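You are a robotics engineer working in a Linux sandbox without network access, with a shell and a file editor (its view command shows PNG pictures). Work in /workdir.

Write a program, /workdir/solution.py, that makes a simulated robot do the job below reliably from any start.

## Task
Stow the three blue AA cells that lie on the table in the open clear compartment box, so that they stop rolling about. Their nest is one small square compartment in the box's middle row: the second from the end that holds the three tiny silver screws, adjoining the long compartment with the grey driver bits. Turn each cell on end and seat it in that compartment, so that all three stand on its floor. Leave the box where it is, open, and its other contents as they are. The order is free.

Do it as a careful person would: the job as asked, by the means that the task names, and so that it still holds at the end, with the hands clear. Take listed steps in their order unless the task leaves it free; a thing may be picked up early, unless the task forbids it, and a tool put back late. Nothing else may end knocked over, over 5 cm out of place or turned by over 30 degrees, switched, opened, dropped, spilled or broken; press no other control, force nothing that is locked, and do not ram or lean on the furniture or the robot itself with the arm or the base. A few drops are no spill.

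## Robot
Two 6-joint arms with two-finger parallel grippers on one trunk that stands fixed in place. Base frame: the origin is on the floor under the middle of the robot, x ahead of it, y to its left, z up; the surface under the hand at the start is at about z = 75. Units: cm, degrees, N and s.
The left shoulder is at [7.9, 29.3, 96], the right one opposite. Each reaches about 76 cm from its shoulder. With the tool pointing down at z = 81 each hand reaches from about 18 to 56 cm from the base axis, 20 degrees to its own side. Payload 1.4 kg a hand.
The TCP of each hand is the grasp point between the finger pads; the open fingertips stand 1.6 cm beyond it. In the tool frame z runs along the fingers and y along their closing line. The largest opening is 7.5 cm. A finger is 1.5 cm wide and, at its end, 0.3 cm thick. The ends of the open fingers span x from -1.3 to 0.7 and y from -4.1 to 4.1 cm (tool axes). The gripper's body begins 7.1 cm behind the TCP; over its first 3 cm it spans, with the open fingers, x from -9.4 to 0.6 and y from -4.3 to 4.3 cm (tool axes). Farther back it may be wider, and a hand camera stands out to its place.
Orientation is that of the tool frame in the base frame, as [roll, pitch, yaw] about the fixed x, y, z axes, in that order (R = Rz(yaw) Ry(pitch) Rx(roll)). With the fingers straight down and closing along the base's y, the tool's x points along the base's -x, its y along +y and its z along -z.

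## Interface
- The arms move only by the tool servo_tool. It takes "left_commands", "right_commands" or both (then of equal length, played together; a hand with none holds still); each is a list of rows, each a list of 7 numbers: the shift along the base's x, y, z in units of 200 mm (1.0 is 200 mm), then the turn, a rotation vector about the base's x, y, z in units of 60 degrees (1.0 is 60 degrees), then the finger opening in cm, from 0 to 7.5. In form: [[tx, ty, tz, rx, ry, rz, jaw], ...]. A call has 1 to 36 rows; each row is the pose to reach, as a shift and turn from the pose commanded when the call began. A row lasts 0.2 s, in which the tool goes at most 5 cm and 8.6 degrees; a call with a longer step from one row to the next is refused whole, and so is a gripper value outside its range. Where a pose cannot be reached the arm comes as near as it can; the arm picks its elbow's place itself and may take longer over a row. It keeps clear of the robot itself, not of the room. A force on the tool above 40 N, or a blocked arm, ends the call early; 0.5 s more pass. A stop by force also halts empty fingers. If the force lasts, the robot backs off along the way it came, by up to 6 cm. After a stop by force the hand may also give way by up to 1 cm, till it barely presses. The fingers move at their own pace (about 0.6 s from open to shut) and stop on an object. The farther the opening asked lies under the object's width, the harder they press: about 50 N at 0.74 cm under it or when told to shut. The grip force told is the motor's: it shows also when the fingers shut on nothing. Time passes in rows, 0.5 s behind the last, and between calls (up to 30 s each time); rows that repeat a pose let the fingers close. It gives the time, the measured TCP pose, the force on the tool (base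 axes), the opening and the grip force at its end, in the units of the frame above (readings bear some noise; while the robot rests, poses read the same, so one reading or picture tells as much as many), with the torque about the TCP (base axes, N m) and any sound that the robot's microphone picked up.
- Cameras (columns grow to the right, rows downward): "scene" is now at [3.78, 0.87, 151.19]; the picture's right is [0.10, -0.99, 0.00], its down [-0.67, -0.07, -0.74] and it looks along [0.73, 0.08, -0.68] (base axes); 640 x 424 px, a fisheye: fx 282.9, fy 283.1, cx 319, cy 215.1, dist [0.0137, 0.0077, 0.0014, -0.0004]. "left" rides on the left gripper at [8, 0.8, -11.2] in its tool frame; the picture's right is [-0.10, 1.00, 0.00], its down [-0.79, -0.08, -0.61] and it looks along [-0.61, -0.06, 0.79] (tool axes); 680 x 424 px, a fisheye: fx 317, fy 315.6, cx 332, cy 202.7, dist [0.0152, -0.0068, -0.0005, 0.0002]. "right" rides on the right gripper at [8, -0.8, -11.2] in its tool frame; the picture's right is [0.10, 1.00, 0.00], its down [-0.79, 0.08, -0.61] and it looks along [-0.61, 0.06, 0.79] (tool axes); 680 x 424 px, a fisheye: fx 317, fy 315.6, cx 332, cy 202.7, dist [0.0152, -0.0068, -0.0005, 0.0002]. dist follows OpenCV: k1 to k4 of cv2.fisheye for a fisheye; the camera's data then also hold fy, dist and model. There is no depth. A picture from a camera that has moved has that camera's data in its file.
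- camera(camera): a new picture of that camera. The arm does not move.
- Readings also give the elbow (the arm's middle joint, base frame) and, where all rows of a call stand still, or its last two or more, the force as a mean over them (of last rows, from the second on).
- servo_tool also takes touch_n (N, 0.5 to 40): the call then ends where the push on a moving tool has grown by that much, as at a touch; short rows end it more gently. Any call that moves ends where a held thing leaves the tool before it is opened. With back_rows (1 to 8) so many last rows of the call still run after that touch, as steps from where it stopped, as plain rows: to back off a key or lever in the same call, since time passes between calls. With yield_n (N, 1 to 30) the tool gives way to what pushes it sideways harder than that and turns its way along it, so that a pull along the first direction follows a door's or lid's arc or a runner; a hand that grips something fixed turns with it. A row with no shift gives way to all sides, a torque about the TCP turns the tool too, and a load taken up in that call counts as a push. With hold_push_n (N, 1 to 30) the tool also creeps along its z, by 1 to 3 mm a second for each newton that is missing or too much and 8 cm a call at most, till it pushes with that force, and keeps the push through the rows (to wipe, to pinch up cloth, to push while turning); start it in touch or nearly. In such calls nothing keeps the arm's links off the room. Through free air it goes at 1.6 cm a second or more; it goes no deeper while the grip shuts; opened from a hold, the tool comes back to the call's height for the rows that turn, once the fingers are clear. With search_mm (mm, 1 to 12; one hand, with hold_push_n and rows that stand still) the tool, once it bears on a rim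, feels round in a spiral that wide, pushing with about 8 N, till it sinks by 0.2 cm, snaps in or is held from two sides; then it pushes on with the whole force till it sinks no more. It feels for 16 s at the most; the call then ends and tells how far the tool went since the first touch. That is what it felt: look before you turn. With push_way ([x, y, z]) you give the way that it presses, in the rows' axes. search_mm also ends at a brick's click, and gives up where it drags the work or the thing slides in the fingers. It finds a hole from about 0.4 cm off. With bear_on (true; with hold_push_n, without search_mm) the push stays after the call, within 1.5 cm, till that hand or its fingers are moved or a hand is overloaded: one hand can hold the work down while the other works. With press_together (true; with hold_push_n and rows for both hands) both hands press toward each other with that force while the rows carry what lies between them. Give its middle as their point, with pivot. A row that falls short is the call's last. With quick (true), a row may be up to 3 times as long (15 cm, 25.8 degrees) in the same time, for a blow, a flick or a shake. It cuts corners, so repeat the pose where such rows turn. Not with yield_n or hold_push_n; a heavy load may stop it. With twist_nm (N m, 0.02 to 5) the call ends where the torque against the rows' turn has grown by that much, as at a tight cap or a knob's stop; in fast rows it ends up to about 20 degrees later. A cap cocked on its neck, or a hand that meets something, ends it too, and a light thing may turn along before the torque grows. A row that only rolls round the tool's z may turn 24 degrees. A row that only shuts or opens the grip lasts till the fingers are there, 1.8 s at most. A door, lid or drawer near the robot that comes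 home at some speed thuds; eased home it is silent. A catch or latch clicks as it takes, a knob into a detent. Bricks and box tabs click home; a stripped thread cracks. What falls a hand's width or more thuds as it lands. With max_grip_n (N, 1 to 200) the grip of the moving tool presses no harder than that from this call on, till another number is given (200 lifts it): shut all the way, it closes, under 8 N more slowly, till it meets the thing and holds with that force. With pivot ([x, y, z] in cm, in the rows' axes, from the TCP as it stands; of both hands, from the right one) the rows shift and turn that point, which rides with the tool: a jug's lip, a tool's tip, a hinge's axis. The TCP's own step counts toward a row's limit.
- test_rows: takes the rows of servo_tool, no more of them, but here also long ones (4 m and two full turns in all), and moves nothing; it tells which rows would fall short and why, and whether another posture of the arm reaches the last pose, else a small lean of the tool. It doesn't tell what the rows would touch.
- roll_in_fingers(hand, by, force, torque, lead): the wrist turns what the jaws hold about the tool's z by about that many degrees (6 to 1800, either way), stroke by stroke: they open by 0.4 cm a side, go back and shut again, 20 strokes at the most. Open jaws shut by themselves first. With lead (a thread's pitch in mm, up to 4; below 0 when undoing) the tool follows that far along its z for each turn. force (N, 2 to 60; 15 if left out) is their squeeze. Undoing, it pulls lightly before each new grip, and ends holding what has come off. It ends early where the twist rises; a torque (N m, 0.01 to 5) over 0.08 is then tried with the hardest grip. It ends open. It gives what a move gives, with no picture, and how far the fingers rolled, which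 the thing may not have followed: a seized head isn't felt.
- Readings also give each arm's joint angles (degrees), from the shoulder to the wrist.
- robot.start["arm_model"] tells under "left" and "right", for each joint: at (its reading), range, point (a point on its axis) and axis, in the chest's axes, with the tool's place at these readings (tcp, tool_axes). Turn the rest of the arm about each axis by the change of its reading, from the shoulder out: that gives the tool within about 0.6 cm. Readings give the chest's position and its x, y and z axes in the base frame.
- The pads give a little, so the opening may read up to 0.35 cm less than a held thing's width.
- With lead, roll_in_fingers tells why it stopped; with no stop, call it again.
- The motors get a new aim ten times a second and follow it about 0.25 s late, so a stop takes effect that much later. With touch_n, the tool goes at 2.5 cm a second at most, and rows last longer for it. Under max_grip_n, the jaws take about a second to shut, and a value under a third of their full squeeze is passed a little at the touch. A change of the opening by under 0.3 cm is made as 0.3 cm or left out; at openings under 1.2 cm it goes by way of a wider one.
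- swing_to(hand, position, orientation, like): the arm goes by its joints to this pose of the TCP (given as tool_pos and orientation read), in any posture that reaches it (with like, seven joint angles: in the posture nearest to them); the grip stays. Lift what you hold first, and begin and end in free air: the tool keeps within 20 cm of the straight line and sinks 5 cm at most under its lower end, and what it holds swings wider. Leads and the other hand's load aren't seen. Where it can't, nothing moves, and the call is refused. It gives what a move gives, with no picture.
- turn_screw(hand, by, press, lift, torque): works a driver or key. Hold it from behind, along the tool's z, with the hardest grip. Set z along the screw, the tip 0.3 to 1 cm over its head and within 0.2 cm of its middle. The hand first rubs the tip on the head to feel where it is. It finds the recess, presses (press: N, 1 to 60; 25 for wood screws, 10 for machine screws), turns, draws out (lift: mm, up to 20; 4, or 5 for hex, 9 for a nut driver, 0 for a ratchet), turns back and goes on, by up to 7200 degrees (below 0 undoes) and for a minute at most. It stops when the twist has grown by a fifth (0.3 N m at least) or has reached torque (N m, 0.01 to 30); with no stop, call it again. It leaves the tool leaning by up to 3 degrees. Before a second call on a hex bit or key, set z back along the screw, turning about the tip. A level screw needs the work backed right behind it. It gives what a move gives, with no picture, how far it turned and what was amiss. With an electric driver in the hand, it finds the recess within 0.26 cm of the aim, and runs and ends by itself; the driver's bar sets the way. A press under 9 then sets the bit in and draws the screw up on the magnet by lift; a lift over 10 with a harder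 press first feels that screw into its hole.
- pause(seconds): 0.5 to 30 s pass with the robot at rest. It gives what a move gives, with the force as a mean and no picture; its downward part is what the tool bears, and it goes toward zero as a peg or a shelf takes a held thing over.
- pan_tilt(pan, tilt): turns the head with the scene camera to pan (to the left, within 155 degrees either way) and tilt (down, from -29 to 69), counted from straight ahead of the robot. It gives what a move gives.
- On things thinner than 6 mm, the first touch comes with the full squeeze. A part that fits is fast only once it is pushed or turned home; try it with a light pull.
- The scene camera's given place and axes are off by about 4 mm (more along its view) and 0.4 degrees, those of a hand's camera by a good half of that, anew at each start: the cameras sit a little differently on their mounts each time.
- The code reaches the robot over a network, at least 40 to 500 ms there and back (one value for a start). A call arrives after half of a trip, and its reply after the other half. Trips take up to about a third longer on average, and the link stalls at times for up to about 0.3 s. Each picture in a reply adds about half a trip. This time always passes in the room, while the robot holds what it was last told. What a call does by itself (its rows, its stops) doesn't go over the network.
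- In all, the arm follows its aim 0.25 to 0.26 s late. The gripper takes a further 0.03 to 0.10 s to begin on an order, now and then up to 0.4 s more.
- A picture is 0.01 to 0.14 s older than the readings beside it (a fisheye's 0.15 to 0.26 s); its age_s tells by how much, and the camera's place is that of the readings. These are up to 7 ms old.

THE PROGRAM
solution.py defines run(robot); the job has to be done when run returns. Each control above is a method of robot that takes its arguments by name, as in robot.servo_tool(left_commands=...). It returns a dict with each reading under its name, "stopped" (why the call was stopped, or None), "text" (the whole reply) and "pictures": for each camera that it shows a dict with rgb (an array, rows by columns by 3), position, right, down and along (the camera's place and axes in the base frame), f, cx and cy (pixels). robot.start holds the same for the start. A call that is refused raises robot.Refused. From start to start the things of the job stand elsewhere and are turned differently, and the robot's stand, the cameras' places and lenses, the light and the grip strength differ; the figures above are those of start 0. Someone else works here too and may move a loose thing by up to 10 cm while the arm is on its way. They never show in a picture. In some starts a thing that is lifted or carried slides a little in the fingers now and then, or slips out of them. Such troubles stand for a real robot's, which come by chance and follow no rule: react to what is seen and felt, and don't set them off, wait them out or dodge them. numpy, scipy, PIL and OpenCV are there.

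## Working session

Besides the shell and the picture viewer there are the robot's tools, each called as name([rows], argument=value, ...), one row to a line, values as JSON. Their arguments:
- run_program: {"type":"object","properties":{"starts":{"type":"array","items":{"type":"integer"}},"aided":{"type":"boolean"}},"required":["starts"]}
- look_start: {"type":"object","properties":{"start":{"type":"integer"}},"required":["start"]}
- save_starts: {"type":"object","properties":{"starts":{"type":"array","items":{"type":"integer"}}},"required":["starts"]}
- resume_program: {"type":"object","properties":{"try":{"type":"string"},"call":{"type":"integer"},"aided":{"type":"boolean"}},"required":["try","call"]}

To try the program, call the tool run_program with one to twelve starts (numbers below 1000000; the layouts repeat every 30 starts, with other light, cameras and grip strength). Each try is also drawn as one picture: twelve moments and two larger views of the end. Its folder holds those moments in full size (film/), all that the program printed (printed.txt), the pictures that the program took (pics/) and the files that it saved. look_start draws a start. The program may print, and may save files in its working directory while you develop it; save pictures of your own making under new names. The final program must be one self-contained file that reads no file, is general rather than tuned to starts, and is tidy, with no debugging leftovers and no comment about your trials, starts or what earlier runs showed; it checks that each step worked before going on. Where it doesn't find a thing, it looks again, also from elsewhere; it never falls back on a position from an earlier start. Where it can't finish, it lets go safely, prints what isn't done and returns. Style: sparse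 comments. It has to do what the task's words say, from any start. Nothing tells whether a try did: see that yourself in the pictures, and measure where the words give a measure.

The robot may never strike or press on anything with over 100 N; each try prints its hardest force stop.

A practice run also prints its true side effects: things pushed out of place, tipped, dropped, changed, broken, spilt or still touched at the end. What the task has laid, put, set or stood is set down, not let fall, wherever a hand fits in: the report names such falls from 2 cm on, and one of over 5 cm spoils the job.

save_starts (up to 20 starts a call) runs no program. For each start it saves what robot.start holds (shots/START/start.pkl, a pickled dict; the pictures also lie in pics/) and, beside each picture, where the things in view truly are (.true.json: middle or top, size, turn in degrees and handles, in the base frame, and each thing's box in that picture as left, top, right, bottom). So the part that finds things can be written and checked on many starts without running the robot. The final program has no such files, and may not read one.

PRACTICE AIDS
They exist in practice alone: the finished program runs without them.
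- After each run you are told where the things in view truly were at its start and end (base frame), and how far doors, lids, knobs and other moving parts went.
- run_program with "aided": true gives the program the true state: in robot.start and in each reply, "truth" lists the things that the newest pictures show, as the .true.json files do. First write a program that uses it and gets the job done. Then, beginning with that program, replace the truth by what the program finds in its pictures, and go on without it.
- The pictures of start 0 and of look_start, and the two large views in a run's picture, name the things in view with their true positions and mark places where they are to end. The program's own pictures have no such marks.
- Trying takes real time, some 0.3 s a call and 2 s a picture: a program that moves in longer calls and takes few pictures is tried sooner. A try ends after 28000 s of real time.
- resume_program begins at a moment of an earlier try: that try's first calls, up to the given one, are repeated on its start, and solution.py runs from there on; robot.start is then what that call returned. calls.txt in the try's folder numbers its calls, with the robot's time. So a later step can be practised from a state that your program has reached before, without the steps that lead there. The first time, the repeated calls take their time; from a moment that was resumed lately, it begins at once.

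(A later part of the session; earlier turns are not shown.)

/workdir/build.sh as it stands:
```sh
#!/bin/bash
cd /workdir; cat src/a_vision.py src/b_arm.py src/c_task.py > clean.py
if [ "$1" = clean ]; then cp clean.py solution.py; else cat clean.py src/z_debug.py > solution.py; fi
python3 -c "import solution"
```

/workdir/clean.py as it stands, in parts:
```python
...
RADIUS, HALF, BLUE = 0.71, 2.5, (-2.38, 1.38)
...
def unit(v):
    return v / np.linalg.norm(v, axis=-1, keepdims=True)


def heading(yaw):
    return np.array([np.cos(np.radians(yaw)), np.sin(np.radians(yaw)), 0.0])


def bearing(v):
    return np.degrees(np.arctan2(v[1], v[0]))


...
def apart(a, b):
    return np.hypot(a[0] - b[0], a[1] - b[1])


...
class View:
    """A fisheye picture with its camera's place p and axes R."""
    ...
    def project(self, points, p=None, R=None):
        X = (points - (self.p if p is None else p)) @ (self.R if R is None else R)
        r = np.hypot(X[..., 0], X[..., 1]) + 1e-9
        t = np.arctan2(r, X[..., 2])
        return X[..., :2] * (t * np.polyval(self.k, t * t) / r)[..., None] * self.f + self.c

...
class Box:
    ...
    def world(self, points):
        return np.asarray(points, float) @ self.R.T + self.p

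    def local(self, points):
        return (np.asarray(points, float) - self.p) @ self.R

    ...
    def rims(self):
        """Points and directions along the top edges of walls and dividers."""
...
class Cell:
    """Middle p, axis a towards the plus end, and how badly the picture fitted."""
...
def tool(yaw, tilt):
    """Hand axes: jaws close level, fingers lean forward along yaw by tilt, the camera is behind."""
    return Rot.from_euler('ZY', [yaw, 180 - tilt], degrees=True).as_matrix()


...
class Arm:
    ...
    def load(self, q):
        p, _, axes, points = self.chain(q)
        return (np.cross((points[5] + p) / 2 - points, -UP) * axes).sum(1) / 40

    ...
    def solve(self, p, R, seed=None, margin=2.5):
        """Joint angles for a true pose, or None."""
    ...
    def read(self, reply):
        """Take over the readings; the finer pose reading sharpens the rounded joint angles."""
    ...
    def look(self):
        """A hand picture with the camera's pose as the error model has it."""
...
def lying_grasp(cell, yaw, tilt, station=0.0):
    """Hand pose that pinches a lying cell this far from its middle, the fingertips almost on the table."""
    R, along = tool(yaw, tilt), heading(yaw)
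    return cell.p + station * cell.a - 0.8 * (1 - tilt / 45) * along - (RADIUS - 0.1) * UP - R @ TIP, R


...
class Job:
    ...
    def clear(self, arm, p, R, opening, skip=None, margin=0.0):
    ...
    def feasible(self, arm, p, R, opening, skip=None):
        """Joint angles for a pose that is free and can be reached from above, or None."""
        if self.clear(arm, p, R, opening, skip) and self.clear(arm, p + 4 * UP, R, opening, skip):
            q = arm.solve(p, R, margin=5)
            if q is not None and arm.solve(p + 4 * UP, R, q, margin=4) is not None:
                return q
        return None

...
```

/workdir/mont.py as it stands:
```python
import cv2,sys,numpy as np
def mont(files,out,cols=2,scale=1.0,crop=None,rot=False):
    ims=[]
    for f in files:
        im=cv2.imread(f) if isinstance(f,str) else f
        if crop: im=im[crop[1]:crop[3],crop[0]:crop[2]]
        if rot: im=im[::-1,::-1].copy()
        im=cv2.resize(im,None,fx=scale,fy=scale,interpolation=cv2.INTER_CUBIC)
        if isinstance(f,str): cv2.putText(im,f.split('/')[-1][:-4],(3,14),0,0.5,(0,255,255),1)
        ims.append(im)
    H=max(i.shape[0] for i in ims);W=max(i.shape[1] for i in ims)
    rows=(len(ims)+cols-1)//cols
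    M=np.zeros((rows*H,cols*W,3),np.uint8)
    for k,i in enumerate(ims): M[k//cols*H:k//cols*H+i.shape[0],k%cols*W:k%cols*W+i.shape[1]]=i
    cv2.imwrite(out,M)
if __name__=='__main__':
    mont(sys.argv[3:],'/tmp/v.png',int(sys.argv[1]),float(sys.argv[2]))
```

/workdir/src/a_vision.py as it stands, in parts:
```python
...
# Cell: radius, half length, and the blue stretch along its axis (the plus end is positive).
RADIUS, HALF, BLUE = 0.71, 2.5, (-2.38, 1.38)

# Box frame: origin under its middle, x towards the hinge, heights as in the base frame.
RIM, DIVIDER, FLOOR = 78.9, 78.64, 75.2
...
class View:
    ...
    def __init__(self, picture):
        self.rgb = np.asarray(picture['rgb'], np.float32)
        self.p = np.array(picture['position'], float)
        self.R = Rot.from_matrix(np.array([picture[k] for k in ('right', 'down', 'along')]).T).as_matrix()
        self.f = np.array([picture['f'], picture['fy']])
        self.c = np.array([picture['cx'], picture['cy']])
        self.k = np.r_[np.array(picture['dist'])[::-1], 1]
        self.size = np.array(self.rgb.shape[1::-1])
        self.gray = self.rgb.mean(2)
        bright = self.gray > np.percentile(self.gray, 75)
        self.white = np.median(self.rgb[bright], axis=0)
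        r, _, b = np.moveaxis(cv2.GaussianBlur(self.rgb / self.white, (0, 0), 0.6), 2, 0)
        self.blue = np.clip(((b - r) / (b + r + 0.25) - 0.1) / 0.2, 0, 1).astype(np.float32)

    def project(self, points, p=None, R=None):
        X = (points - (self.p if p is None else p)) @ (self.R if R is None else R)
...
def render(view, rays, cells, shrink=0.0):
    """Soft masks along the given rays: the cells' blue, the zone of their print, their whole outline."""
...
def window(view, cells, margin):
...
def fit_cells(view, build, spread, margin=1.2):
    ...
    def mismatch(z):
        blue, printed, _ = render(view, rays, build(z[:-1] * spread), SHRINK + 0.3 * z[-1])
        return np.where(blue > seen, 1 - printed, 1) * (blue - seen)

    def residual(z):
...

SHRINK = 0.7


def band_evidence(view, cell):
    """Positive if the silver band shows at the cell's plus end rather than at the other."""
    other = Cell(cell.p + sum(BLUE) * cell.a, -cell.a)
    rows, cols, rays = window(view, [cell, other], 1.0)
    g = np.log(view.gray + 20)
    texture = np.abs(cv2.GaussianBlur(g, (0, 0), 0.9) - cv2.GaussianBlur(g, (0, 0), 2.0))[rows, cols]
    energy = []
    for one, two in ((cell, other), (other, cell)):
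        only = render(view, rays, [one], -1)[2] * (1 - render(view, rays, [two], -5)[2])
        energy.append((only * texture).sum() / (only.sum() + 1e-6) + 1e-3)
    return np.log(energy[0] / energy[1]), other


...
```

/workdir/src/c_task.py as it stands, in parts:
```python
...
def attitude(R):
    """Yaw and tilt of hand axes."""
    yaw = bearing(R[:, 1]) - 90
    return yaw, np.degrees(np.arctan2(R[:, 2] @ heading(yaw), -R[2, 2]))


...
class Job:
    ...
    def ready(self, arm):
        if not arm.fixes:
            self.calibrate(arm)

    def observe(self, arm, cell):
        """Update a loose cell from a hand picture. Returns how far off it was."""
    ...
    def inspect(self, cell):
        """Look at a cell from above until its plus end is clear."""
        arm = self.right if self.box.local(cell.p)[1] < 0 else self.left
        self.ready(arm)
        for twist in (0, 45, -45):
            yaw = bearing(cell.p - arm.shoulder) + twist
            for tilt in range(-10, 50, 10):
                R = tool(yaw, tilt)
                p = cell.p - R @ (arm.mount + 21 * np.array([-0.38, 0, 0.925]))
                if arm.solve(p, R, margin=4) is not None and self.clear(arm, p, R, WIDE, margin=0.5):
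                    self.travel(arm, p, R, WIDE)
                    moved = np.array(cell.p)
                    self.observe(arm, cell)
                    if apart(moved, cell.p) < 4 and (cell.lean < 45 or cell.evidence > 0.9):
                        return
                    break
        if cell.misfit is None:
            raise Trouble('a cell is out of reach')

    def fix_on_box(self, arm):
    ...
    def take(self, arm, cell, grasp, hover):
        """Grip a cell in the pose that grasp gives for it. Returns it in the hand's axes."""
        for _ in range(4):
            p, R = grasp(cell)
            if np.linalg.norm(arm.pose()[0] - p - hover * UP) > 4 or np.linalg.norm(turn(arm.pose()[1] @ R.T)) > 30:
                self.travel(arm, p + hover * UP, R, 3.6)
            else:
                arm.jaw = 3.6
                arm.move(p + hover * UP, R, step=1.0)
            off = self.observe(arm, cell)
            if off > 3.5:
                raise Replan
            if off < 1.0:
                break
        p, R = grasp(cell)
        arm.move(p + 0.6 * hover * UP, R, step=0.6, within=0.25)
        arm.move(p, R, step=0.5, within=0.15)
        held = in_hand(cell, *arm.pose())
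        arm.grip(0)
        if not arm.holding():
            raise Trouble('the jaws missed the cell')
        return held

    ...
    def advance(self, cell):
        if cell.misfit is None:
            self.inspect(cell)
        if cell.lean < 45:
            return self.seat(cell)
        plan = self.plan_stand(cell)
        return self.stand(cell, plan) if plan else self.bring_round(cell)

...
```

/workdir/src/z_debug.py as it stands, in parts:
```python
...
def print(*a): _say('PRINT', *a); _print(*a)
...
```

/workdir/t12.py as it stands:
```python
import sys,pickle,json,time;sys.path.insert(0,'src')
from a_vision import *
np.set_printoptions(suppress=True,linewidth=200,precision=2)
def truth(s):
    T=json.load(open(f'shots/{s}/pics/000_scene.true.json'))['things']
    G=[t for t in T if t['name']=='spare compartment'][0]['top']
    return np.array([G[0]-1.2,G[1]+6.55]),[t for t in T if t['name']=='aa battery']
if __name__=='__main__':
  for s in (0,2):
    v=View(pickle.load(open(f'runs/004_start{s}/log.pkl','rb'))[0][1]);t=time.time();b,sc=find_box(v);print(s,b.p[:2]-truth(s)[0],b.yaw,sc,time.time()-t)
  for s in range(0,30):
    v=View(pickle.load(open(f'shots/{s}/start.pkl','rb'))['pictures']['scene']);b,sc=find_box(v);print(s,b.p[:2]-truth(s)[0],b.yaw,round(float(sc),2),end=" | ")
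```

```bash
cd /workdir; cat > t19.py <<'EOF'
import pickle,time,sys
exec(open('clean.py').read())
from t12 import truth
np.set_printoptions(suppress=True,linewidth=200,precision=1)
class Rb: pass
for s,i in ((11,1),(18,0),(27,1)):
    rb=Rb();rb.start=pickle.load(open(f'shots/{s}/start.pkl','rb'));B,T=truth(s);job=Job(rb);job.box=Box(*B,0)
    job.loose=sorted([Cell(t['centre'],-heading(t['yaw'])) for t in T],key=lambda cell: apart(cell.p, job.box.world([-12, -20, 0])))
    c=job.loose[i];print(s,B,[(job.box.local(k.p),bearing(-k.a).round()) for k in job.loose],i)
    for arm in (job.right,job.left):
      for flip in (0,180):
        for tilt in (-10,0,10,20,30,40):
            p,R=lying_grasp(c,bearing(-c.a)+flip,tilt);q=arm.solve(p,R,margin=5)
            if q is not None: print(arm.name,flip,tilt,q,job.clear(arm,p,R,3.6,c),job.feasible(arm,p,R,3.6,c) is not None)
EOF
python3 t19.py
```

```text
11 [51.7 -5. ] [(array([  3.9, -20.1,  75.7]), np.float64(-85.0)), (array([-8.9, 15.9, 75.7]), np.float64(-2.0)), (array([ 4.7, 25.8, 75.7]), np.float64(1.0))] 1
right 0 20 [ 49.6  71.7  38.2  56.5 105.6  49.9] False False
right 0 30 [ 52.3  62.7  57.9  39.9 114.   50.3] False False
right 0 40 [ 55.   58.   70.6  25.9 122.7  49.7] False False
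left 0 -10 [23.8 62.5 60.6 65.7 86.3 21.5] False False
left 0 0 [25.1 51.9 78.4 49.2 90.  23.2] False False
left 0 10 [26.8 43.5 93.  33.8 94.2 24.5] False False
left 0 20 [ 28.7  37.  105.7  18.5  98.8  25.3] False False
left 0 30 [ 30.8  32.4 117.1   2.8 104.   25.5] False False
left 0 40 [ 33.1  30.3 127.1 -14.  109.5  24.8] False False
18 [ 51.7 -10.1] [(array([ -2.9, -16.3,  75.7]), np.float64(178.0)), (array([-10.3,  19.6,  75.7]), np.float64(-39.0)), (array([-0.1, 25.1, 75.7]), np.float64(-67.0))] 0
right 180 -10 [ 3.9 69.4 47.  73.2 89.   5.8] False False
right 180 0 [ 4.2 56.  70.4 53.1 90.   6.2] False False
right 180 10 [ 4.6 46.3 87.7 35.4 91.2  6.5] False False
right 180 20 [  5.2  38.9 102.4  18.1  92.4   6.7] False False
right 180 30 [  5.7  33.7 115.4   0.3  93.9   6.7] False False
right 180 40 [  6.4  31.2 126.7 -18.4  95.4   6.4] False False
27 [ 51.7 -10.1] [(array([-15.4, -27.3,  75.7]), np.float64(-89.0)), (array([ 2.3, 16.5, 75.7]), np.float64(31.0)), (array([-11.9,  24.5,  75.7]), np.float64(-143.0))] 1
right 0 30 [37.7 69.9 44.8 34.4 93.4  5.8] False False
right 0 40 [38.1 60.1 69.   9.9 94.6  5.4] False False
left 0 20 [ 28.   67.   47.4  54.1 107.1  57.4] False False
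left 0 30 [ 31.   61.   61.1  41.9 116.3  58.4] False False
left 0 40 [ 34.   57.6  70.8  31.1 125.8  58.6] False False
```

run_program(starts=[6], aided=true)

```text
start 6: the program ran to its end; ended at 91 s after 42 calls; force stops 0; side effects: none; picture: runs/008_start6/film.png
truly, at the start (base frame, cm): aa battery middle [56.2, 23.1, 75.7], turned -169.0 degrees; spare compartment top [52.9, -11.6, 75.2], turned 90.0 degrees; aa battery middle [43.2, -23.8, 75.7], turned 63.0 degrees; aa battery middle [43.3, 23.7, 75.7], turned 71.0 degrees; bit holder middle [45.9, -10.1, 75.6], turned 88.0 degrees; cross driver bit middle [47.1, -11.4, 75.5], turned -92.0 degrees; flat driver bit middle [47.1, -12.4, 75.5], turned -90.0 degrees; steel bolt middle [45.5, -3.9, 75.4], turned -83.0 degrees; steel bolt middle [45.7, -2.8, 75.4], turned 94.0 degrees; steel bolt middle [45.8, -1.3, 75.4], turned 89.0 degrees; compartment box middle [51.8, -5.0, 76.9], turned 90.0 degrees; servo lead hank middle [59.6, -8.9, 76.4], turned 90.0 degrees; servo lead hank middle [59.6, -15.2, 76.7], turned 90.0 degrees; servo lead hank middle [59.6, -1.0, 76.4], turned 90.0 degrees; compartment box lid middle [70.1, -5.0, 78.0], turned to 181.0 degrees (shut 0.0, open 181.0)
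truly, at the end (base frame, cm): aa battery middle [56.2, 23.1, 75.7], turned -169.0 degrees; spare compartment top [52.9, -11.6, 75.2], turned 90.0 degrees; aa battery middle [43.2, -23.8, 75.7], turned 63.0 degrees; aa battery middle [43.3, 23.7, 75.7], turned 71.0 degrees; flat driver bit middle [47.1, -12.4, 75.5], turned -90.0 degrees; cross driver bit middle [47.1, -11.4, 75.5], turned -92.0 degrees; bit holder middle [45.9, -10.1, 75.6], turned 88.0 degrees; rudder middle [68.4, 55.7, 90.6], turned to 0.0 degrees (shut 0.0, open 25.0)
truly, parts that move: compartment box lid turns from 0 (shut) to 181 (open) degrees: 181 at the start, 181 to 181 on the way, 181 at the end; rudder turns from 0 (shut) to 25 (open) degrees: 0 at the start, 0 to 0 on the way, 0 at the end; left box catch turns from 0 (shut) to 80 (open) degrees: 80 at the start, 80 to 80 on the way, 80 at the end; right box catch turns from 0 (shut) to 80 (open) degrees: 80 at the start, 80 to 80 on the way, 80 at the end; kitchen scale tare button slides from 0 (shut) to 2 (open) mm: -0 at the start, -0 to -0 on the way, -0 at the end
trouble: the cell is not where it was
trouble: the cell is not where it was
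```

```bash
cd /workdir; cat runs/008_start6/dbg.txt; ls runs/008_start6 runs/008_start6/pics
cat > show.py <<'EOF'
# show.py RUN idx... : overlay fitted cells on logged pictures
import pickle,sys
exec(open('/workdir/clean.py').read())
from mont import mont
def load(run): 
    import glob
    return pickle.load(open(glob.glob(f'/workdir/runs/{run}*/log.pkl')[0],'rb'))['log']
def view_of(e):
    pic=dict(e['pic']);pic['rgb']=cv2.imdecode(pic['rgb'],1);v=View(pic)
    if 'p' in e: v.p,v.R=e['p'],e['R']
    return v
def draw(e,zoom=1,crop=None,box=False):
    v=view_of(e);im=v.rgb.astype(np.uint8)
    if crop: x0,y0,x1,y1=crop
    else: x0,y0,x1,y1=0,0,*v.size
    im=cv2.resize(im[y0:y1,x0:x1],None,fx=zoom,fy=zoom,interpolation=cv2.INTER_CUBIC)
    def pt(P): return tuple(np.round((v.project(P)+.5-[x0,y0])*zoom-.5).astype(int).tolist())
    for p,a in e.get('cells',[]):
        u=unit(np.cross(a,[.3,.2,1]));w=np.cross(a,u)
        for s,col in((HALF,(255,0,0)),(-HALF,(0,255,0))):
            for t in np.arange(0,6.28,.3): cv2.circle(im,pt(p+s*a+RADIUS*(np.cos(t)*u+np.sin(t)*w)),0 if zoom<2 else 1,col,-1)
    if box and 'box' in e:
        for P in Box(*e['box']['p'][:2],e['box']['yaw']).rims()[0]: cv2.circle(im,pt(P),0,(255,0,255),-1)
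    cv2.putText(im,'%d %s'%(e['n'],e['cam']),(4,16),0,.55,(255,0,0),2)
    return im
if __name__=='__main__':
    import argparse
    ap=argparse.ArgumentParser();ap.add_argument('run');ap.add_argument('n',type=int,nargs='*');ap.add_argument('-z',type=float,default=1);ap.add_argument('-c',type=int,nargs=4);ap.add_argument('-b',action='store_true');ap.add_argument('-k',type=int,default=2)
    a=ap.parse_args();L=load(a.run)
    if not a.n: print([(e['n'],e['cam'][0]) for e in L]);sys.exit()
    ims=[draw(e,a.z,a.c,a.b) for e in L if e['n'] in a.n]
    h=max(i.shape[0] for i in ims);w=max(i.shape[1] for i in ims);k=min(a.k,len(ims));out=np.zeros((-(-len(ims)//k)*h,k*w,3),np.uint8)
    for j,i in enumerate(ims): out[j//k*h:j//k*h+i.shape[0],j%k*w:j%k*w+i.shape[1]]=i
    cv2.imwrite('/tmp/v.png',out[...,::-1])
EOF
python3 show.py 008
```

```text
[7 10s] survey [50.8  -5.33  0.  ] 0.5 [array([ -8.21, -18.71]), array([-7.26, 29.2 ]), array([ 5.15, 27.75]), array([-2.71, 78.24])]
[23 49s] cal right [15. 16. 15. 18. 15. 18. 14.] [-0.24  0.12  0.42] 6
[25 54s] obs r off 15.8 loc [ -8.56 -18.61  75.83] yaw 64 lean 90 mis 0.04 ev 2.4 err [0.04 0.19 0.13] yaw 63.0 tilt 0
[27 59s] PRINT trouble: the cell is not where it was
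[28 62s] grip 4.5 4.5 tip [ -8.96 -19.35  78.73]
[34 72s] survey [50.8  -5.33  0.  ] 0.5 [array([ -8.26, -18.56]), array([-7.28, 29.35]), array([ 5.41, 27.91])]
[36 76s] obs r off 15.7 loc [ -8.51 -18.69  75.81] yaw 64 lean 90 mis 0.04 ev 2.5 err [0.09 0.11 0.11] yaw 63.0 tilt 0
[38 81s] PRINT trouble: the cell is not where it was
[39 84s] grip 4.5 4.5 tip [ -8.86 -19.37  78.79]
[42 91s] end cpu 6
runs/008_start6:
calls.txt
dbg.txt
film
film.png
log.pkl
pics
printed.txt
solution.py

runs/008_start6/pics:
000_left.json
000_left.png
000_right.json
000_right.png
000_scene.json
000_scene.png
008_scene.json
008_scene.png
011_right.json
011_right.png
013_right.json
013_right.png
016_right.json
016_right.png
018_right.json
018_right.png
021_right.json
021_right.png
023_right.json
023_right.png
027_right.json
027_right.png
029_right.json
029_right.png
032_right.json
032_right.png
034_right.json
034_right.png
043_scene.json
043_scene.png
045_right.json
045_right.png
048_right.json
048_right.png
[(7, 's'), (9, 'r'), (11, 'r'), (13, 'r'), (15, 'r'), (17, 'r'), (19, 'r'), (21, 'r'), (23, 'r'), (25, 'r'), (27, 'r'), (34, 's'), (36, 'r'), (38, 'r')]
```

```bash
cd /workdir; python3 show.py 008 7 25 27 38
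```

```text
(no output)
```

View /tmp/v.png

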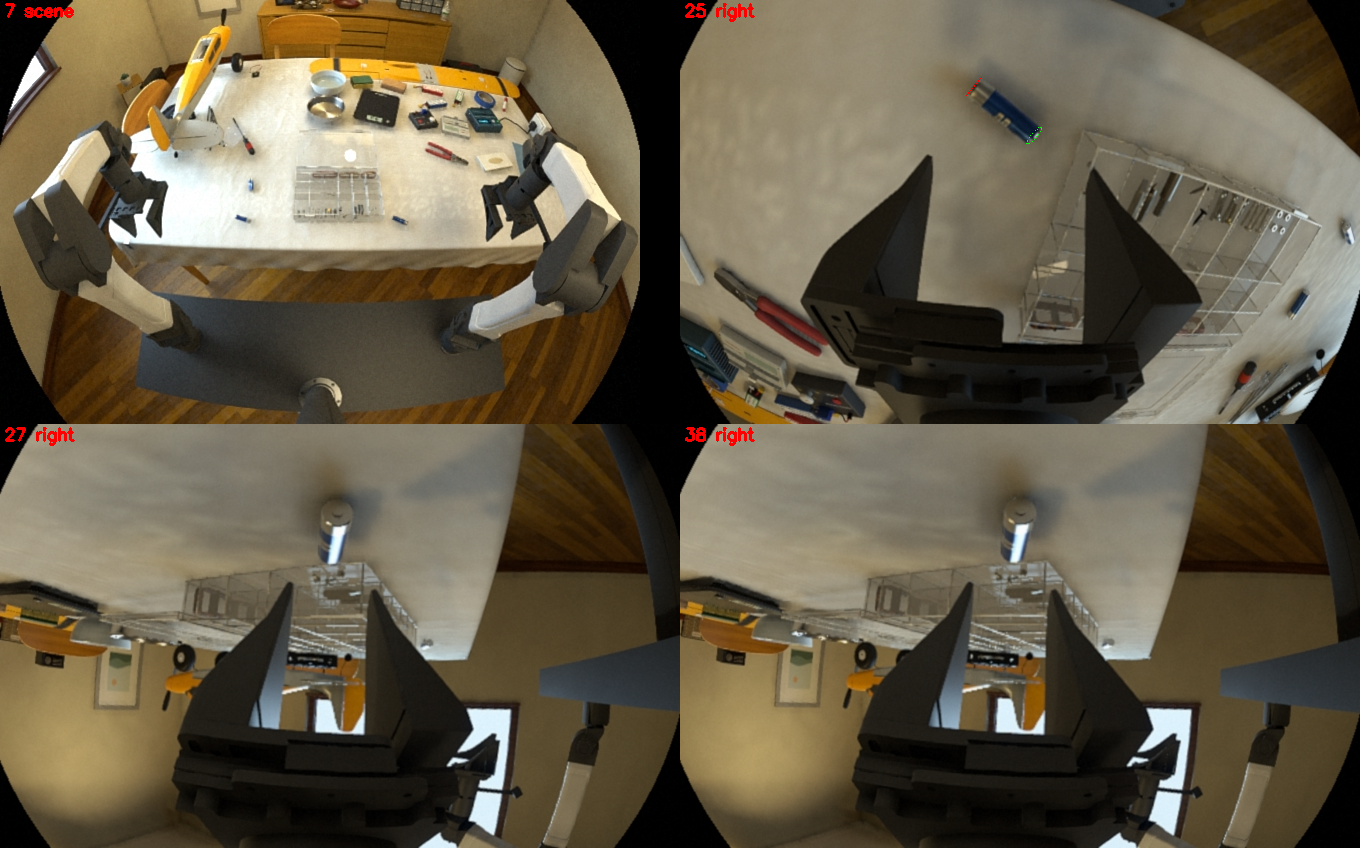

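```bash
cd /workdir; cat > t20.py <<'EOF'
from show import *
L=load('008');e=[e for e in L if e['n']==27][0];v=view_of(e)
e['cells']=[e for e in L if e['n']==25][0]['cells']
a=draw(e,5,(280,50,400,170));b=cv2.resize((v.blue[50:170,280:400]*255).astype(np.uint8),None,fx=5,fy=5)
cv2.imwrite('/tmp/v.png',np.hstack([a,np.dstack([b]*3)])[...,::-1]);print(v.white,v.p)
EOF
python3 t20.py
```

```text
[153. 143. 120.] [ 36.59138293 -37.40435057  83.0216855 ]
```

View /tmp/v.png

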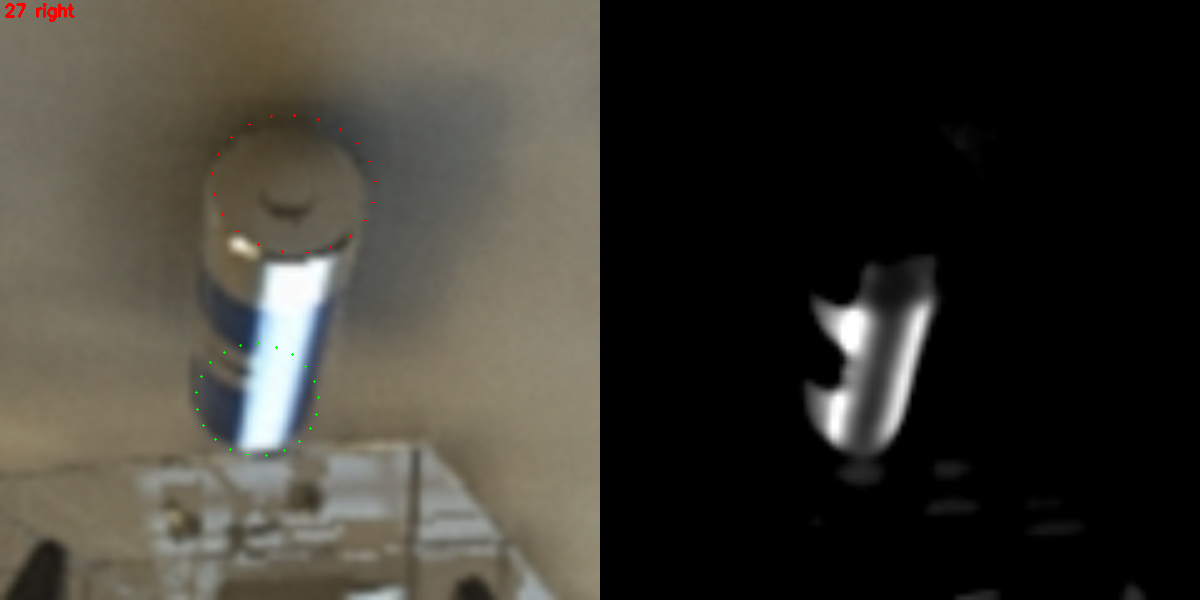

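```bash
cd /workdir; python3 - <<'EOF'
s=open('src/a_vision.py').read()
s=s.replace("""        self.blue = np.clip(((b - r) / (b + r + 0.25) - 0.1) / 0.2, 0, 1).astype(np.float32)
""","""        self.blue = np.clip(((b - r) / (b + r + 0.25) - 0.1) / 0.2, 0, 1).astype(np.float32)
        self.glare = cv2.dilate((b > 1.3).astype(np.uint8), np.ones((3, 3)))
""")
s=s.replace("""        return np.where(blue > seen, 1 - printed, 1) * (blue - seen)
""","""        return np.where(blue > seen, 1 - printed, 1) * (blue - seen) * (1 - view.glare[rows, cols])
""")
s=s.replace('''SHRINK = 0.7


''','')
s=s.replace("RADIUS, HALF, BLUE = 0.71, 2.5, (-2.38, 1.38)\n","RADIUS, HALF, BLUE = 0.71, 2.5, (-2.38, 1.38)\nSHRINK = 0.7\n")
s=s.replace('''def band_evidence(''','''def shows(view, cell):
    """Whether the blue of the picture is where this cell would have it."""
    rows, cols, rays = window(view, [cell], 1.0)
    expected, seen = render(view, rays, [cell])[0] * (1 - view.glare[rows, cols]), view.blue[rows, cols]
    near, around = (render(view, rays, [cell], -margin)[2] for margin in (5, 20))
    return (expected * seen).sum() > 0.2 * expected.sum() + 10 and (near * seen).sum() > 0.8 * (around * seen).sum()


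def band_evidence(''')
open('src/a_vision.py','w').write(s)
s=open('src/c_task.py').read()
s=s.replace("""            off = self.observe(arm, cell)
            if off > 3.5:""","""            if attitude(R)[1] > 32:
                off = 0 if shows(arm.look(), cell) else 9
            else:
                off = self.observe(arm, cell)
            if off > 3.5:""")
s=s.replace("""        arm = self.right if self.box.local(cell.p)[1] < 0 else self.left
        self.ready(arm)
""","""        arm = self.right if apart(cell.p, self.right.shoulder) < 52 or self.box.local(cell.p)[1] < 0 else self.left
        self.ready(arm)
""")
s=s.replace("""        if cell.misfit is None:
            self.inspect(cell)
        if cell.lean < 45:""","""        self.inspect(cell)
        if cell.lean < 45:""")
open('src/c_task.py','w').write(s)
EOF
./build.sh
```

```text
(no output)
```

run_program(starts=[6], aided=true)

```text
start 6: the program ran to its end; ended at 135 s after 59 calls; force stops 0; side effects: none; picture: runs/009_start6/film.png
truly, at the start (base frame, cm): aa battery middle [56.2, 23.1, 75.7], turned -169.0 degrees; spare compartment top [52.9, -11.6, 75.2], turned 90.0 degrees; aa battery middle [43.2, -23.8, 75.7], turned 63.0 degrees; aa battery middle [43.3, 23.7, 75.7], turned 71.0 degrees; bit holder middle [45.9, -10.1, 75.6], turned 88.0 degrees; cross driver bit middle [47.1, -11.4, 75.5], turned -92.0 degrees; flat driver bit middle [47.1, -12.4, 75.5], turned -90.0 degrees; steel bolt middle [45.5, -3.9, 75.4], turned -83.0 degrees; steel bolt middle [45.7, -2.8, 75.4], turned 94.0 degrees; steel bolt middle [45.8, -1.3, 75.4], turned 89.0 degrees; compartment box middle [51.8, -5.0, 76.9], turned 90.0 degrees; servo lead hank middle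 [59.6, -8.9, 76.4], turned 90.0 degrees; servo lead hank middle [59.6, -15.2, 76.7], turned 90.0 degrees; servo lead hank middle [59.6, -1.0, 76.4], turned 90.0 degrees; compartment box lid middle [70.1, -5.0, 78.0], turned to 181.0 degrees (shut 0.0, open 181.0)
truly, at the end (base frame, cm): aa battery middle [56.2, 23.1, 75.7], turned -169.0 degrees; spare compartment top [52.9, -11.6, 75.2], turned 90.0 degrees; aa battery middle [43.2, -23.8, 75.7], turned 63.0 degrees; aa battery middle [43.3, 23.7, 75.7], turned 71.0 degrees; flat driver bit middle [47.1, -12.4, 75.5], turned -90.0 degrees; cross driver bit middle [47.1, -11.4, 75.5], turned -92.0 degrees; bit holder middle [45.9, -10.1, 75.6], turned 88.0 degrees; rudder middle [68.4, 55.7, 90.6], turned to 0.0 degrees (shut 0.0, open 25.0)
truly, parts that move: compartment box lid turns from 0 (shut) to 181 (open) degrees: 181 at the start, 181 to 181 on the way, 181 at the end; rudder turns from 0 (shut) to 25 (open) degrees: 0 at the start, 0 to 0 on the way, 0 at the end; left box catch turns from 0 (shut) to 80 (open) degrees: 80 at the start, 80 to 80 on the way, 80 at the end; right box catch turns from 0 (shut) to 80 (open) degrees: 80 at the start, 80 to 80 on the way, 80 at the end; kitchen scale tare button slides from 0 (shut) to 2 (open) mm: -0 at the start, -0 to -0 on the way, -0 at the end
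```

```bash
cd /workdir; cat runs/009_start6/dbg.txt
```

```text
[7 10s] survey [50.8  -5.33  0.  ] 0.5 [array([ -8.21, -18.71]), array([-7.26, 29.2 ]), array([ 5.15, 27.75]), array([-2.93, 78.36])]
[23 50s] cal right [16. 16. 15. 17. 15. 18. 14.] [-0.24  0.12  0.42] 5
[25 54s] obs r off 15.7 loc [ -8.52 -18.59  75.81] yaw 64 lean 90 mis 0.04 ev 2.4 err [0.08 0.21 0.11] yaw 63.0 tilt 0
[29 64s] obs r off 0.0 loc [ -8.5  -18.63  75.84] yaw 64 lean 90 mis 0.04 ev 4.9 err [0.1  0.17 0.14] yaw 63.0 tilt 0
[33 73s] obs r off 0.0 loc [ -8.49 -18.62  75.85] yaw 64 lean 90 mis 0.04 ev 7.4 err [0.11 0.18 0.15] yaw 63.0 tilt 0
[37 83s] obs r off 0.1 loc [ -8.5  -18.64  75.71] yaw 64 lean 90 mis 0.04 ev 9.9 err [0.1  0.16 0.01] yaw 63.0 tilt 0
[41 92s] obs r off 0.0 loc [ -8.49 -18.63  75.87] yaw 64 lean 90 mis 0.04 ev 12.4 err [0.11 0.17 0.17] yaw 63.0 tilt 0
[45 102s] obs r off 0.0 loc [ -8.51 -18.63  75.77] yaw 64 lean 90 mis 0.04 ev 14.9 err [0.09 0.17 0.07] yaw 63.0 tilt 0
[49 111s] obs r off 0.0 loc [ -8.5  -18.63  75.81] yaw 64 lean 90 mis 0.04 ev 17.6 err [0.1  0.17 0.11] yaw 63.0 tilt 0
[53 121s] obs r off 0.0 loc [ -8.48 -18.61  75.8 ] yaw 64 lean 90 mis 0.04 ev 20.1 err [0.12 0.19 0.1 ] yaw 63.0 tilt 0
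[56 128s] grip 4.5 4.5 tip [ -8.95 -19.33  78.79]
[59 135s] end cpu 6
```

```bash
cd /workdir; cat > t20.py <<'EOF'
from show import *
L=load('009');e=[e for e in L if e['n']==27][0];v=view_of(e)
e['cells']=[e for e in L if e['n']==25][0]['cells'];cell=Cell(*e['cells'][0])
rows, cols, rays = window(v, [cell], 1.0)
expected, seen = render(v, rays, [cell])[0] * (1 - v.glare[rows, cols]), v.blue[rows, cols]
near, around = (render(v, rays, [cell], -margin)[2] for margin in (5, 20))
print((expected * seen).sum() , expected.sum(), (near * seen).sum() , (around * seen).sum(),seen.sum(),near.sum(),around.sum(),len(rows))
EOF
python3 t20.py
```

```text
71.6761395284578 365.42141833476717 278.45861061613226 288.4926659431866 291.44257 2680.48628158313 6066.184689907273 7272
```

```bash
cd /workdir; python3 - <<'EOF'
s=open('src/a_vision.py').read()
old=s[s.index("    expected, seen = render(view, rays, [cell])[0]"):s.index("def band_evidence")]
s=s.replace(old,'''    near, around = (render(view, rays, [cell], -margin)[2] @ view.blue[rows, cols] for margin in (5, 20))
    return near > max(0.08 * render(view, rays, [cell])[0].sum(), 0.75 * around)


''')
open('src/a_vision.py','w').write(s)
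EOF
./build.sh
```

```text
(no output)
```

run_program(starts=[6], aided=true)

```text
start 6: the program ran to its end; ended at 202 s after 92 calls; force stops 0; side effects: none; picture: runs/010_start6/film.png
truly, at the start (base frame, cm): aa battery middle [56.2, 23.1, 75.7], turned -169.0 degrees; spare compartment top [52.9, -11.6, 75.2], turned 90.0 degrees; aa battery middle [43.2, -23.8, 75.7], turned 63.0 degrees; aa battery middle [43.3, 23.7, 75.7], turned 71.0 degrees; bit holder middle [45.9, -10.1, 75.6], turned 88.0 degrees; cross driver bit middle [47.1, -11.4, 75.5], turned -92.0 degrees; flat driver bit middle [47.1, -12.4, 75.5], turned -90.0 degrees; steel bolt middle [45.5, -3.9, 75.4], turned -83.0 degrees; steel bolt middle [45.7, -2.8, 75.4], turned 94.0 degrees; steel bolt middle [45.8, -1.3, 75.4], turned 89.0 degrees; compartment box middle [51.8, -5.0, 76.9], turned 90.0 degrees; servo lead hank middle [59.6, -8.9, 76.4], turned 90.0 degrees; servo lead hank middle [59.6, -15.2, 76.7], turned 90.0 degrees; servo lead hank middle [59.6, -1.0, 76.4], turned 90.0 degrees; compartment box lid middle [70.1, -5.0, 78.0], turned to 181.0 degrees (shut 0.0, open 181.0)
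truly, at the end (base frame, cm): aa battery middle [56.2, 23.1, 75.7], turned -169.0 degrees; spare compartment top [52.9, -11.6, 75.2], turned 90.0 degrees; aa battery middle [48.5, -26.0, 75.7], turned 152.0 degrees; aa battery middle [43.6, -22.9, 75.7], turned -46.0 degrees; short screw middle [45.6, -16.8, 75.4], turned 141.0 degrees; flat driver bit middle [47.1, -12.4, 75.5], turned -90.0 degrees; cross driver bit middle [47.1, -11.4, 75.5], turned -92.0 degrees; bit holder middle [45.9, -10.1, 75.6], turned 88.0 degrees; rudder middle [68.4, 55.7, 90.6], turned to 0.0 degrees (shut 0.0, open 25.0); black screw middle [45.0, -7.2, 75.5], turned 44.0 degrees; hex nut middle [44.6, 6.6, 75.4], turned 130.0 degrees
truly, parts that move: compartment box lid turns from 0 (shut) to 181 (open) degrees: 181 at the start, 181 to 181 on the way, 181 at the end; rudder turns from 0 (shut) to 25 (open) degrees: 0 at the start, 0 to 0 on the way, 0 at the end; left box catch turns from 0 (shut) to 80 (open) degrees: 80 at the start, 80 to 80 on the way, 80 at the end; right box catch turns from 0 (shut) to 80 (open) degrees: 80 at the start, 80 to 80 on the way, 80 at the end; kitchen scale tare button slides from 0 (shut) to 2 (open) mm: -0 at the start, -0 to -0 on the way, -0 at the end
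trouble: the cell is not where it was
trouble: the cell is not where it was
```

```bash
cd /workdir; cat runs/010_start6/dbg.txt
```

```text
[7 10s] survey [50.8  -5.33  0.  ] 0.5 [array([ -8.21, -18.71]), array([-7.26, 29.2 ]), array([ 5.15, 27.75]), array([-2.93, 78.36])]
[23 49s] cal right [16. 16. 15. 18. 15. 18. 14.] [-0.24  0.12  0.42] 5
[25 54s] obs r off 15.7 loc [ -8.48 -18.61  75.79] yaw 64 lean 90 mis 0.03 ev 2.5 err [0.12 0.19 0.09] yaw 63.0 tilt 0
[31 66s] grip 0 1.3 tip [ -8.76 -19.38  75.21]
[31 66s] carry r [ -6.   -20.    75.71] yaw -90 tilt -47 held [-0.41 -0.    1.69]
[38 84s] down [0.11 0.03 0.31] [ 0.66 -0.05 -0.12]
[39 85s] grip 4.5 4.5 tip [ -5.89 -19.34  78.64]
[42 91s] PRINT trouble: the cell is not where it was
[43 94s] grip 4.5 4.5 tip [ -5.4  -19.09  84.16]
[49 102s] survey [50.8  -5.33  0.  ] 0.5 [array([-7.31, 29.31]), array([ 5.15, 27.87])]
[59 127s] cal left [15. 14. 10. 16. 15.] [-0.22  0.09  0.01] 3
[61 132s] obs l off 16.6 loc [-8.16 28.93 75.51] yaw 71 lean 90 mis 0.05 ev 2.7 err [ 0.34  0.23 -0.19] yaw 71.0 tilt 0
[73 157s] grip 0 1.3 tip [-8.54 28.26 74.95]
[73 157s] carry r [ -6.   -20.    75.71] yaw -90 tilt -47 held [-0.32  0.    1.73]
[82 181s] down [0.43 0.33 1.45] [ 2.31 -0.98 -0.64]
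[83 183s] grip 4.5 4.5 tip [ -5.6  -19.11  79.65]
[86 190s] obs r off 9.0 loc [ -7.89 -17.77  75.83] yaw -45 lean 90 mis 0.14 ev 0.7 err [0.31 0.13 0.13] yaw -46.0 tilt 77
[88 193s] PRINT trouble: the cell is not where it was
[89 196s] grip 4.5 4.5 tip [ -8.23 -16.86  82.42]
[92 202s] end cpu 7
```

```bash
cd /workdir; python3 show.py 010 42 49 86 88; grep -n "" runs/010_start6/calls.txt | sed -n 30,60p | cut -c1-200
```

```text
30:30 64.3 s servo_tool
31:31 65.8 s servo_tool
32:32 74.1 s servo_tool
33:33 77.0 s servo_tool
34:34 78.6 s servo_tool
35:35 79.8 s servo_tool
36:36 81.1 s servo_tool
37:37 82.3 s servo_tool
38:38 83.5 s servo_tool
39:39 85.0 s servo_tool
40:40 86.8 s servo_tool
41:41 91.4 s servo_tool
42:42 91.8 s camera
43:43 93.7 s servo_tool
44:44 95.0 s servo_tool
45:45 98.0 s servo_tool
46:46 99.2 s swing_to
47:47 100.7 s pan_tilt
48:48 102.2 s pause
49:49 102.6 s camera
50:50 108.5 s servo_tool
51:51 108.9 s camera
52:52 112.2 s servo_tool
53:53 112.6 s camera
54:54 117.3 s servo_tool
55:55 117.7 s camera
56:56 120.8 s servo_tool
57:57 121.2 s camera
58:58 126.7 s servo_tool
59:59 127.1 s camera
60:60 131.8 s servo_tool
```

View /tmp/v.png

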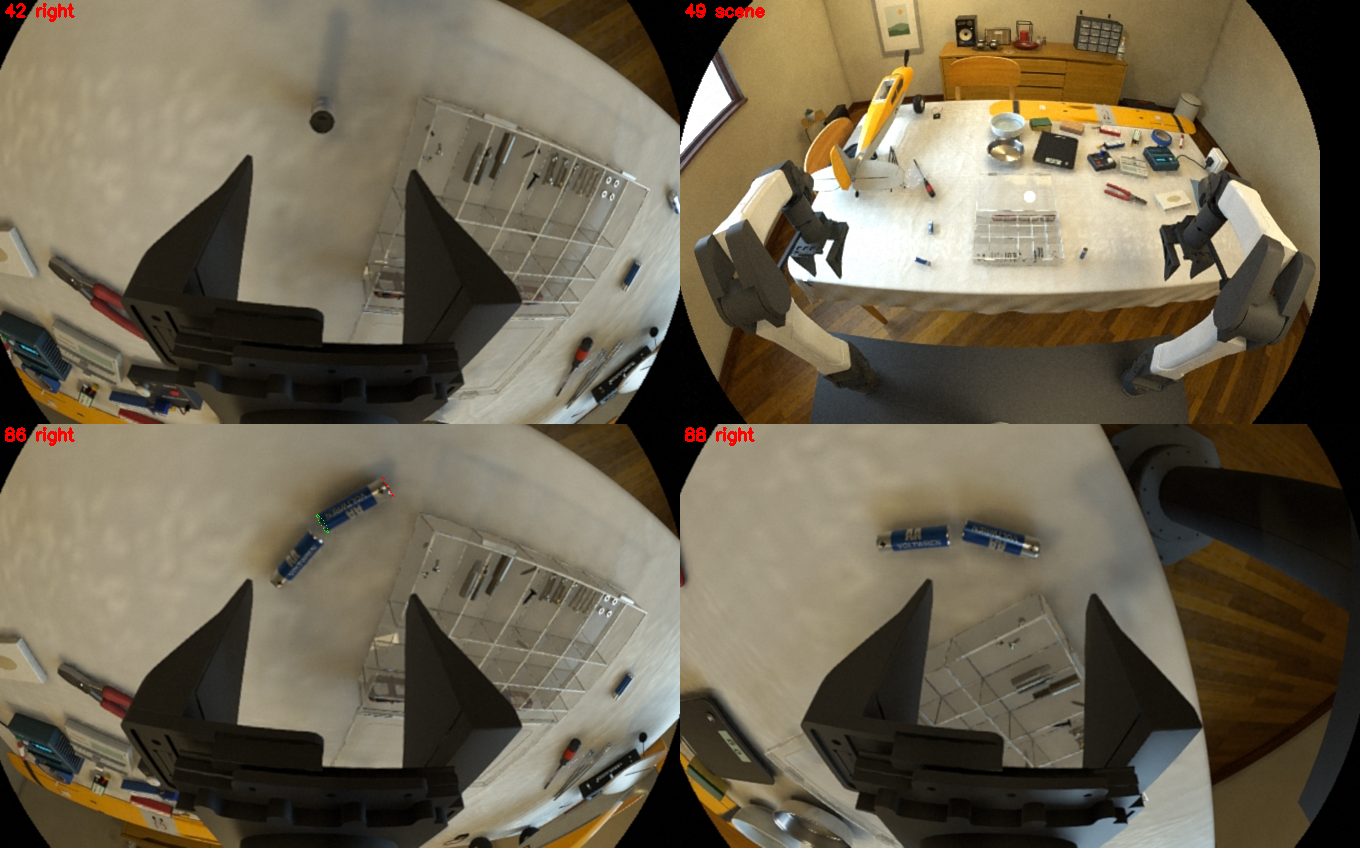

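```bash
cd /workdir; python3 - <<'EOF'
s=open('src/c_task.py').read()
s=s.replace("""            for tilt in range(-10, 50, 10):
                R = tool(yaw, tilt)
                p = cell.p - R @ (arm.mount + 21 * np.array([-0.38, 0, 0.925]))
""","""            for tilt in (10, 5, 20, 30, 40):
                R = tool(yaw, tilt)
                p = cell.p - R @ arm.mount - 22 * tool(yaw, max(30, tilt + 12))[:, 2]
""")
s=s.replace("""        self.inspect(cell)
        if cell.lean < 45:""","""        if cell.lean > 45:
            self.inspect(cell)
        if cell.lean < 45:""")
open('src/c_task.py','w').write(s)
EOF
./build.sh
cat > t21.py <<'EOF'
from show import *
L=load('010');e=[e for e in L if e['n']==49][0];v=view_of(e)
a=draw(e,6,(220,200,420,290));b=cv2.resize((v.blue[200:290,220:420]*255).astype(np.uint8),None,fx=6,fy=6)
cv2.imwrite('/tmp/v.png',np.vstack([a,np.dstack([b]*3)])[...,::-1]);print(v.white,v.p)
EOF
python3 t21.py
```

```text
[222. 209. 182.] [2.9800e+00 1.0000e-02 1.4985e+02]
```

View /tmp/v.png

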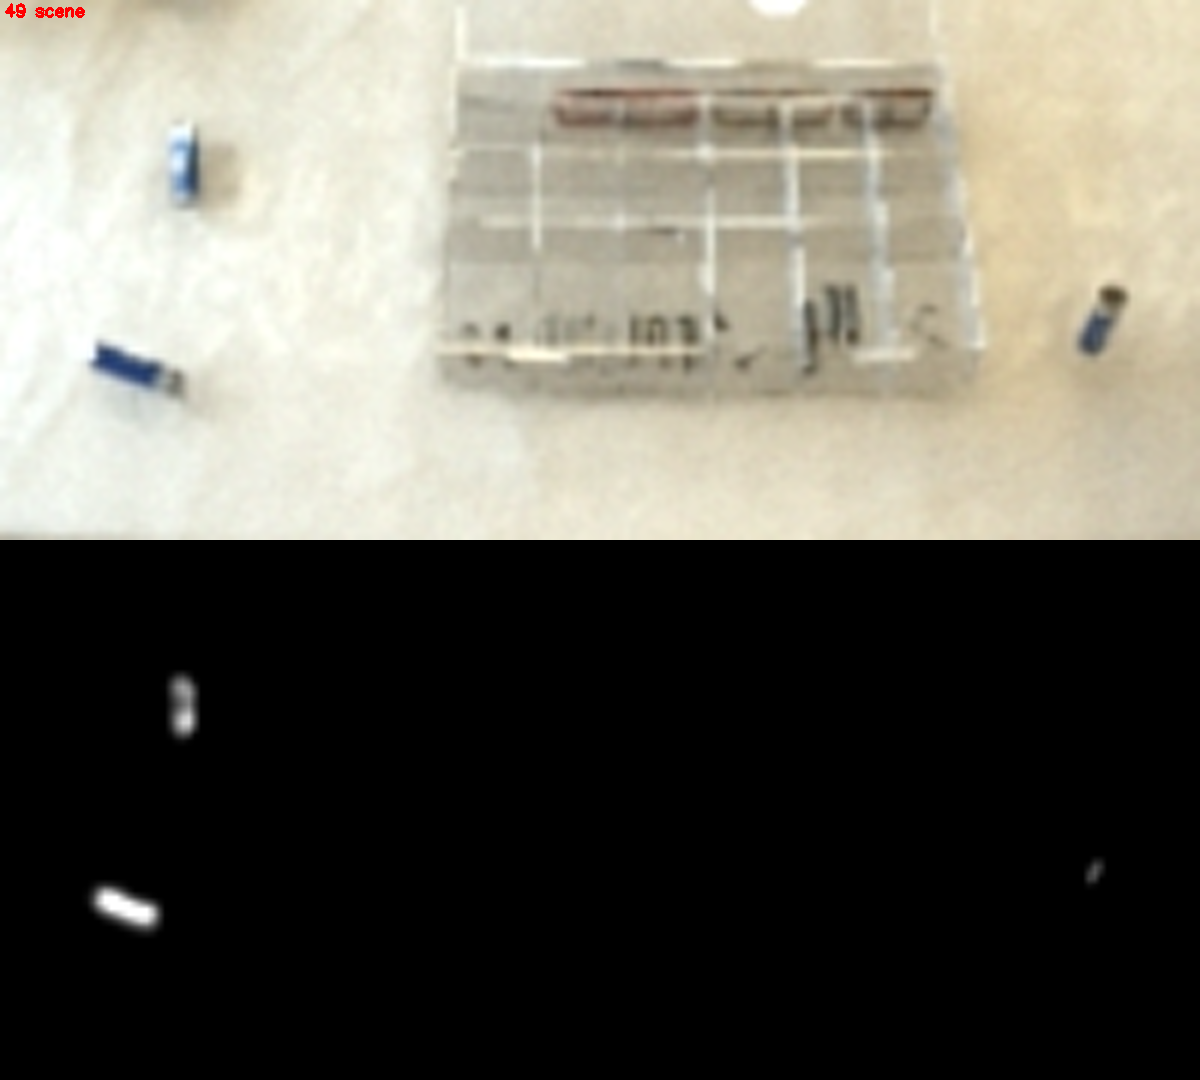

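run_program(starts=[6], aided=true)

```text
start 6: the program ran to its end; ended at 210 s after 93 calls; force stops 0; side effects: none; picture: runs/011_start6/film.png
truly, at the start (base frame, cm): aa battery middle [56.2, 23.1, 75.7], turned -169.0 degrees; spare compartment top [52.9, -11.6, 75.2], turned 90.0 degrees; aa battery middle [43.2, -23.8, 75.7], turned 63.0 degrees; aa battery middle [43.3, 23.7, 75.7], turned 71.0 degrees; bit holder middle [45.9, -10.1, 75.6], turned 88.0 degrees; cross driver bit middle [47.1, -11.4, 75.5], turned -92.0 degrees; flat driver bit middle [47.1, -12.4, 75.5], turned -90.0 degrees; steel bolt middle [45.5, -3.9, 75.4], turned -83.0 degrees; steel bolt middle [45.7, -2.8, 75.4], turned 94.0 degrees; steel bolt middle [45.8, -1.3, 75.4], turned 89.0 degrees; compartment box middle [51.8, -5.0, 76.9], turned 90.0 degrees; servo lead hank middle [59.6, -8.9, 76.4], turned 90.0 degrees; servo lead hank middle [59.6, -15.2, 76.7], turned 90.0 degrees; servo lead hank middle [59.6, -1.0, 76.4], turned 90.0 degrees; compartment box lid middle [70.1, -5.0, 78.0], turned to 181.0 degrees (shut 0.0, open 181.0)
truly, at the end (base frame, cm): aa battery middle [56.2, 23.1, 75.7], turned -169.0 degrees; spare compartment top [52.9, -11.6, 75.2], turned 90.0 degrees; aa battery middle [47.9, -25.9, 75.7], turned 153.0 degrees; aa battery middle [44.0, -22.3, 75.7], turned -48.0 degrees; short screw middle [47.7, -16.5, 75.4], turned -6.0 degrees; short screw middle [46.8, -15.6, 75.4], turned -82.0 degrees; flat driver bit middle [47.1, -12.4, 75.5], turned -90.0 degrees; cross driver bit middle [47.1, -11.4, 75.5], turned -92.0 degrees; bit holder middle [45.9, -10.1, 75.6], turned 88.0 degrees; servo lead hank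 middle [59.6, -15.2, 76.7], turned 90.0 degrees; black screw middle [45.0, -7.2, 75.5], turned 44.0 degrees; black screw middle [47.4, -5.7, 75.5], turned 83.0 degrees; steel bolt middle [45.8, -4.3, 75.4], turned 96.0 degrees; steel bolt middle [45.5, -3.9, 75.4], turned -83.0 degrees; compartment box middle [51.8, -5.0, 76.9], turned 90.0 degrees; servo lead hank middle [59.6, -8.9, 76.4], turned 90.0 degrees
truly, parts that move: compartment box lid turns from 0 (shut) to 181 (open) degrees: 181 at the start, 181 to 181 on the way, 181 at the end; rudder turns from 0 (shut) to 25 (open) degrees: 0 at the start, 0 to 0 on the way, 0 at the end; left box catch turns from 0 (shut) to 80 (open) degrees: 80 at the start, 80 to 80 on the way, 80 at the end; right box catch turns from 0 (shut) to 80 (open) degrees: 80 at the start, 80 to 80 on the way, 80 at the end; kitchen scale tare button slides from 0 (shut) to 2 (open) mm: -0 at the start, -0 to -0 on the way, -0 at the end
trouble: the cell is not where it was
trouble: right arm stopped: fell short
-1:] * rest)
    ~~~~~~~~~^^^^^^^^^^^^^^^^^^^^^^^^^^^^^^^^^
  File "solution.py", line 1112, in g
    r = f(s, *a, **k)
  File "solution.py", line 477, in send
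    reply = self.robot.servo_tool(**{self.name + '_commands': rows})
  File "solution.py", line 1089, in g
    rep = f(**k); _L['n'] += 1; _L['t'] = rep.get('time_s', _L['t']); s._tr(rep)
           ~~~~~~~~~~~~^^
Refused: row 1 steps farther than a row can; nothing moved
```

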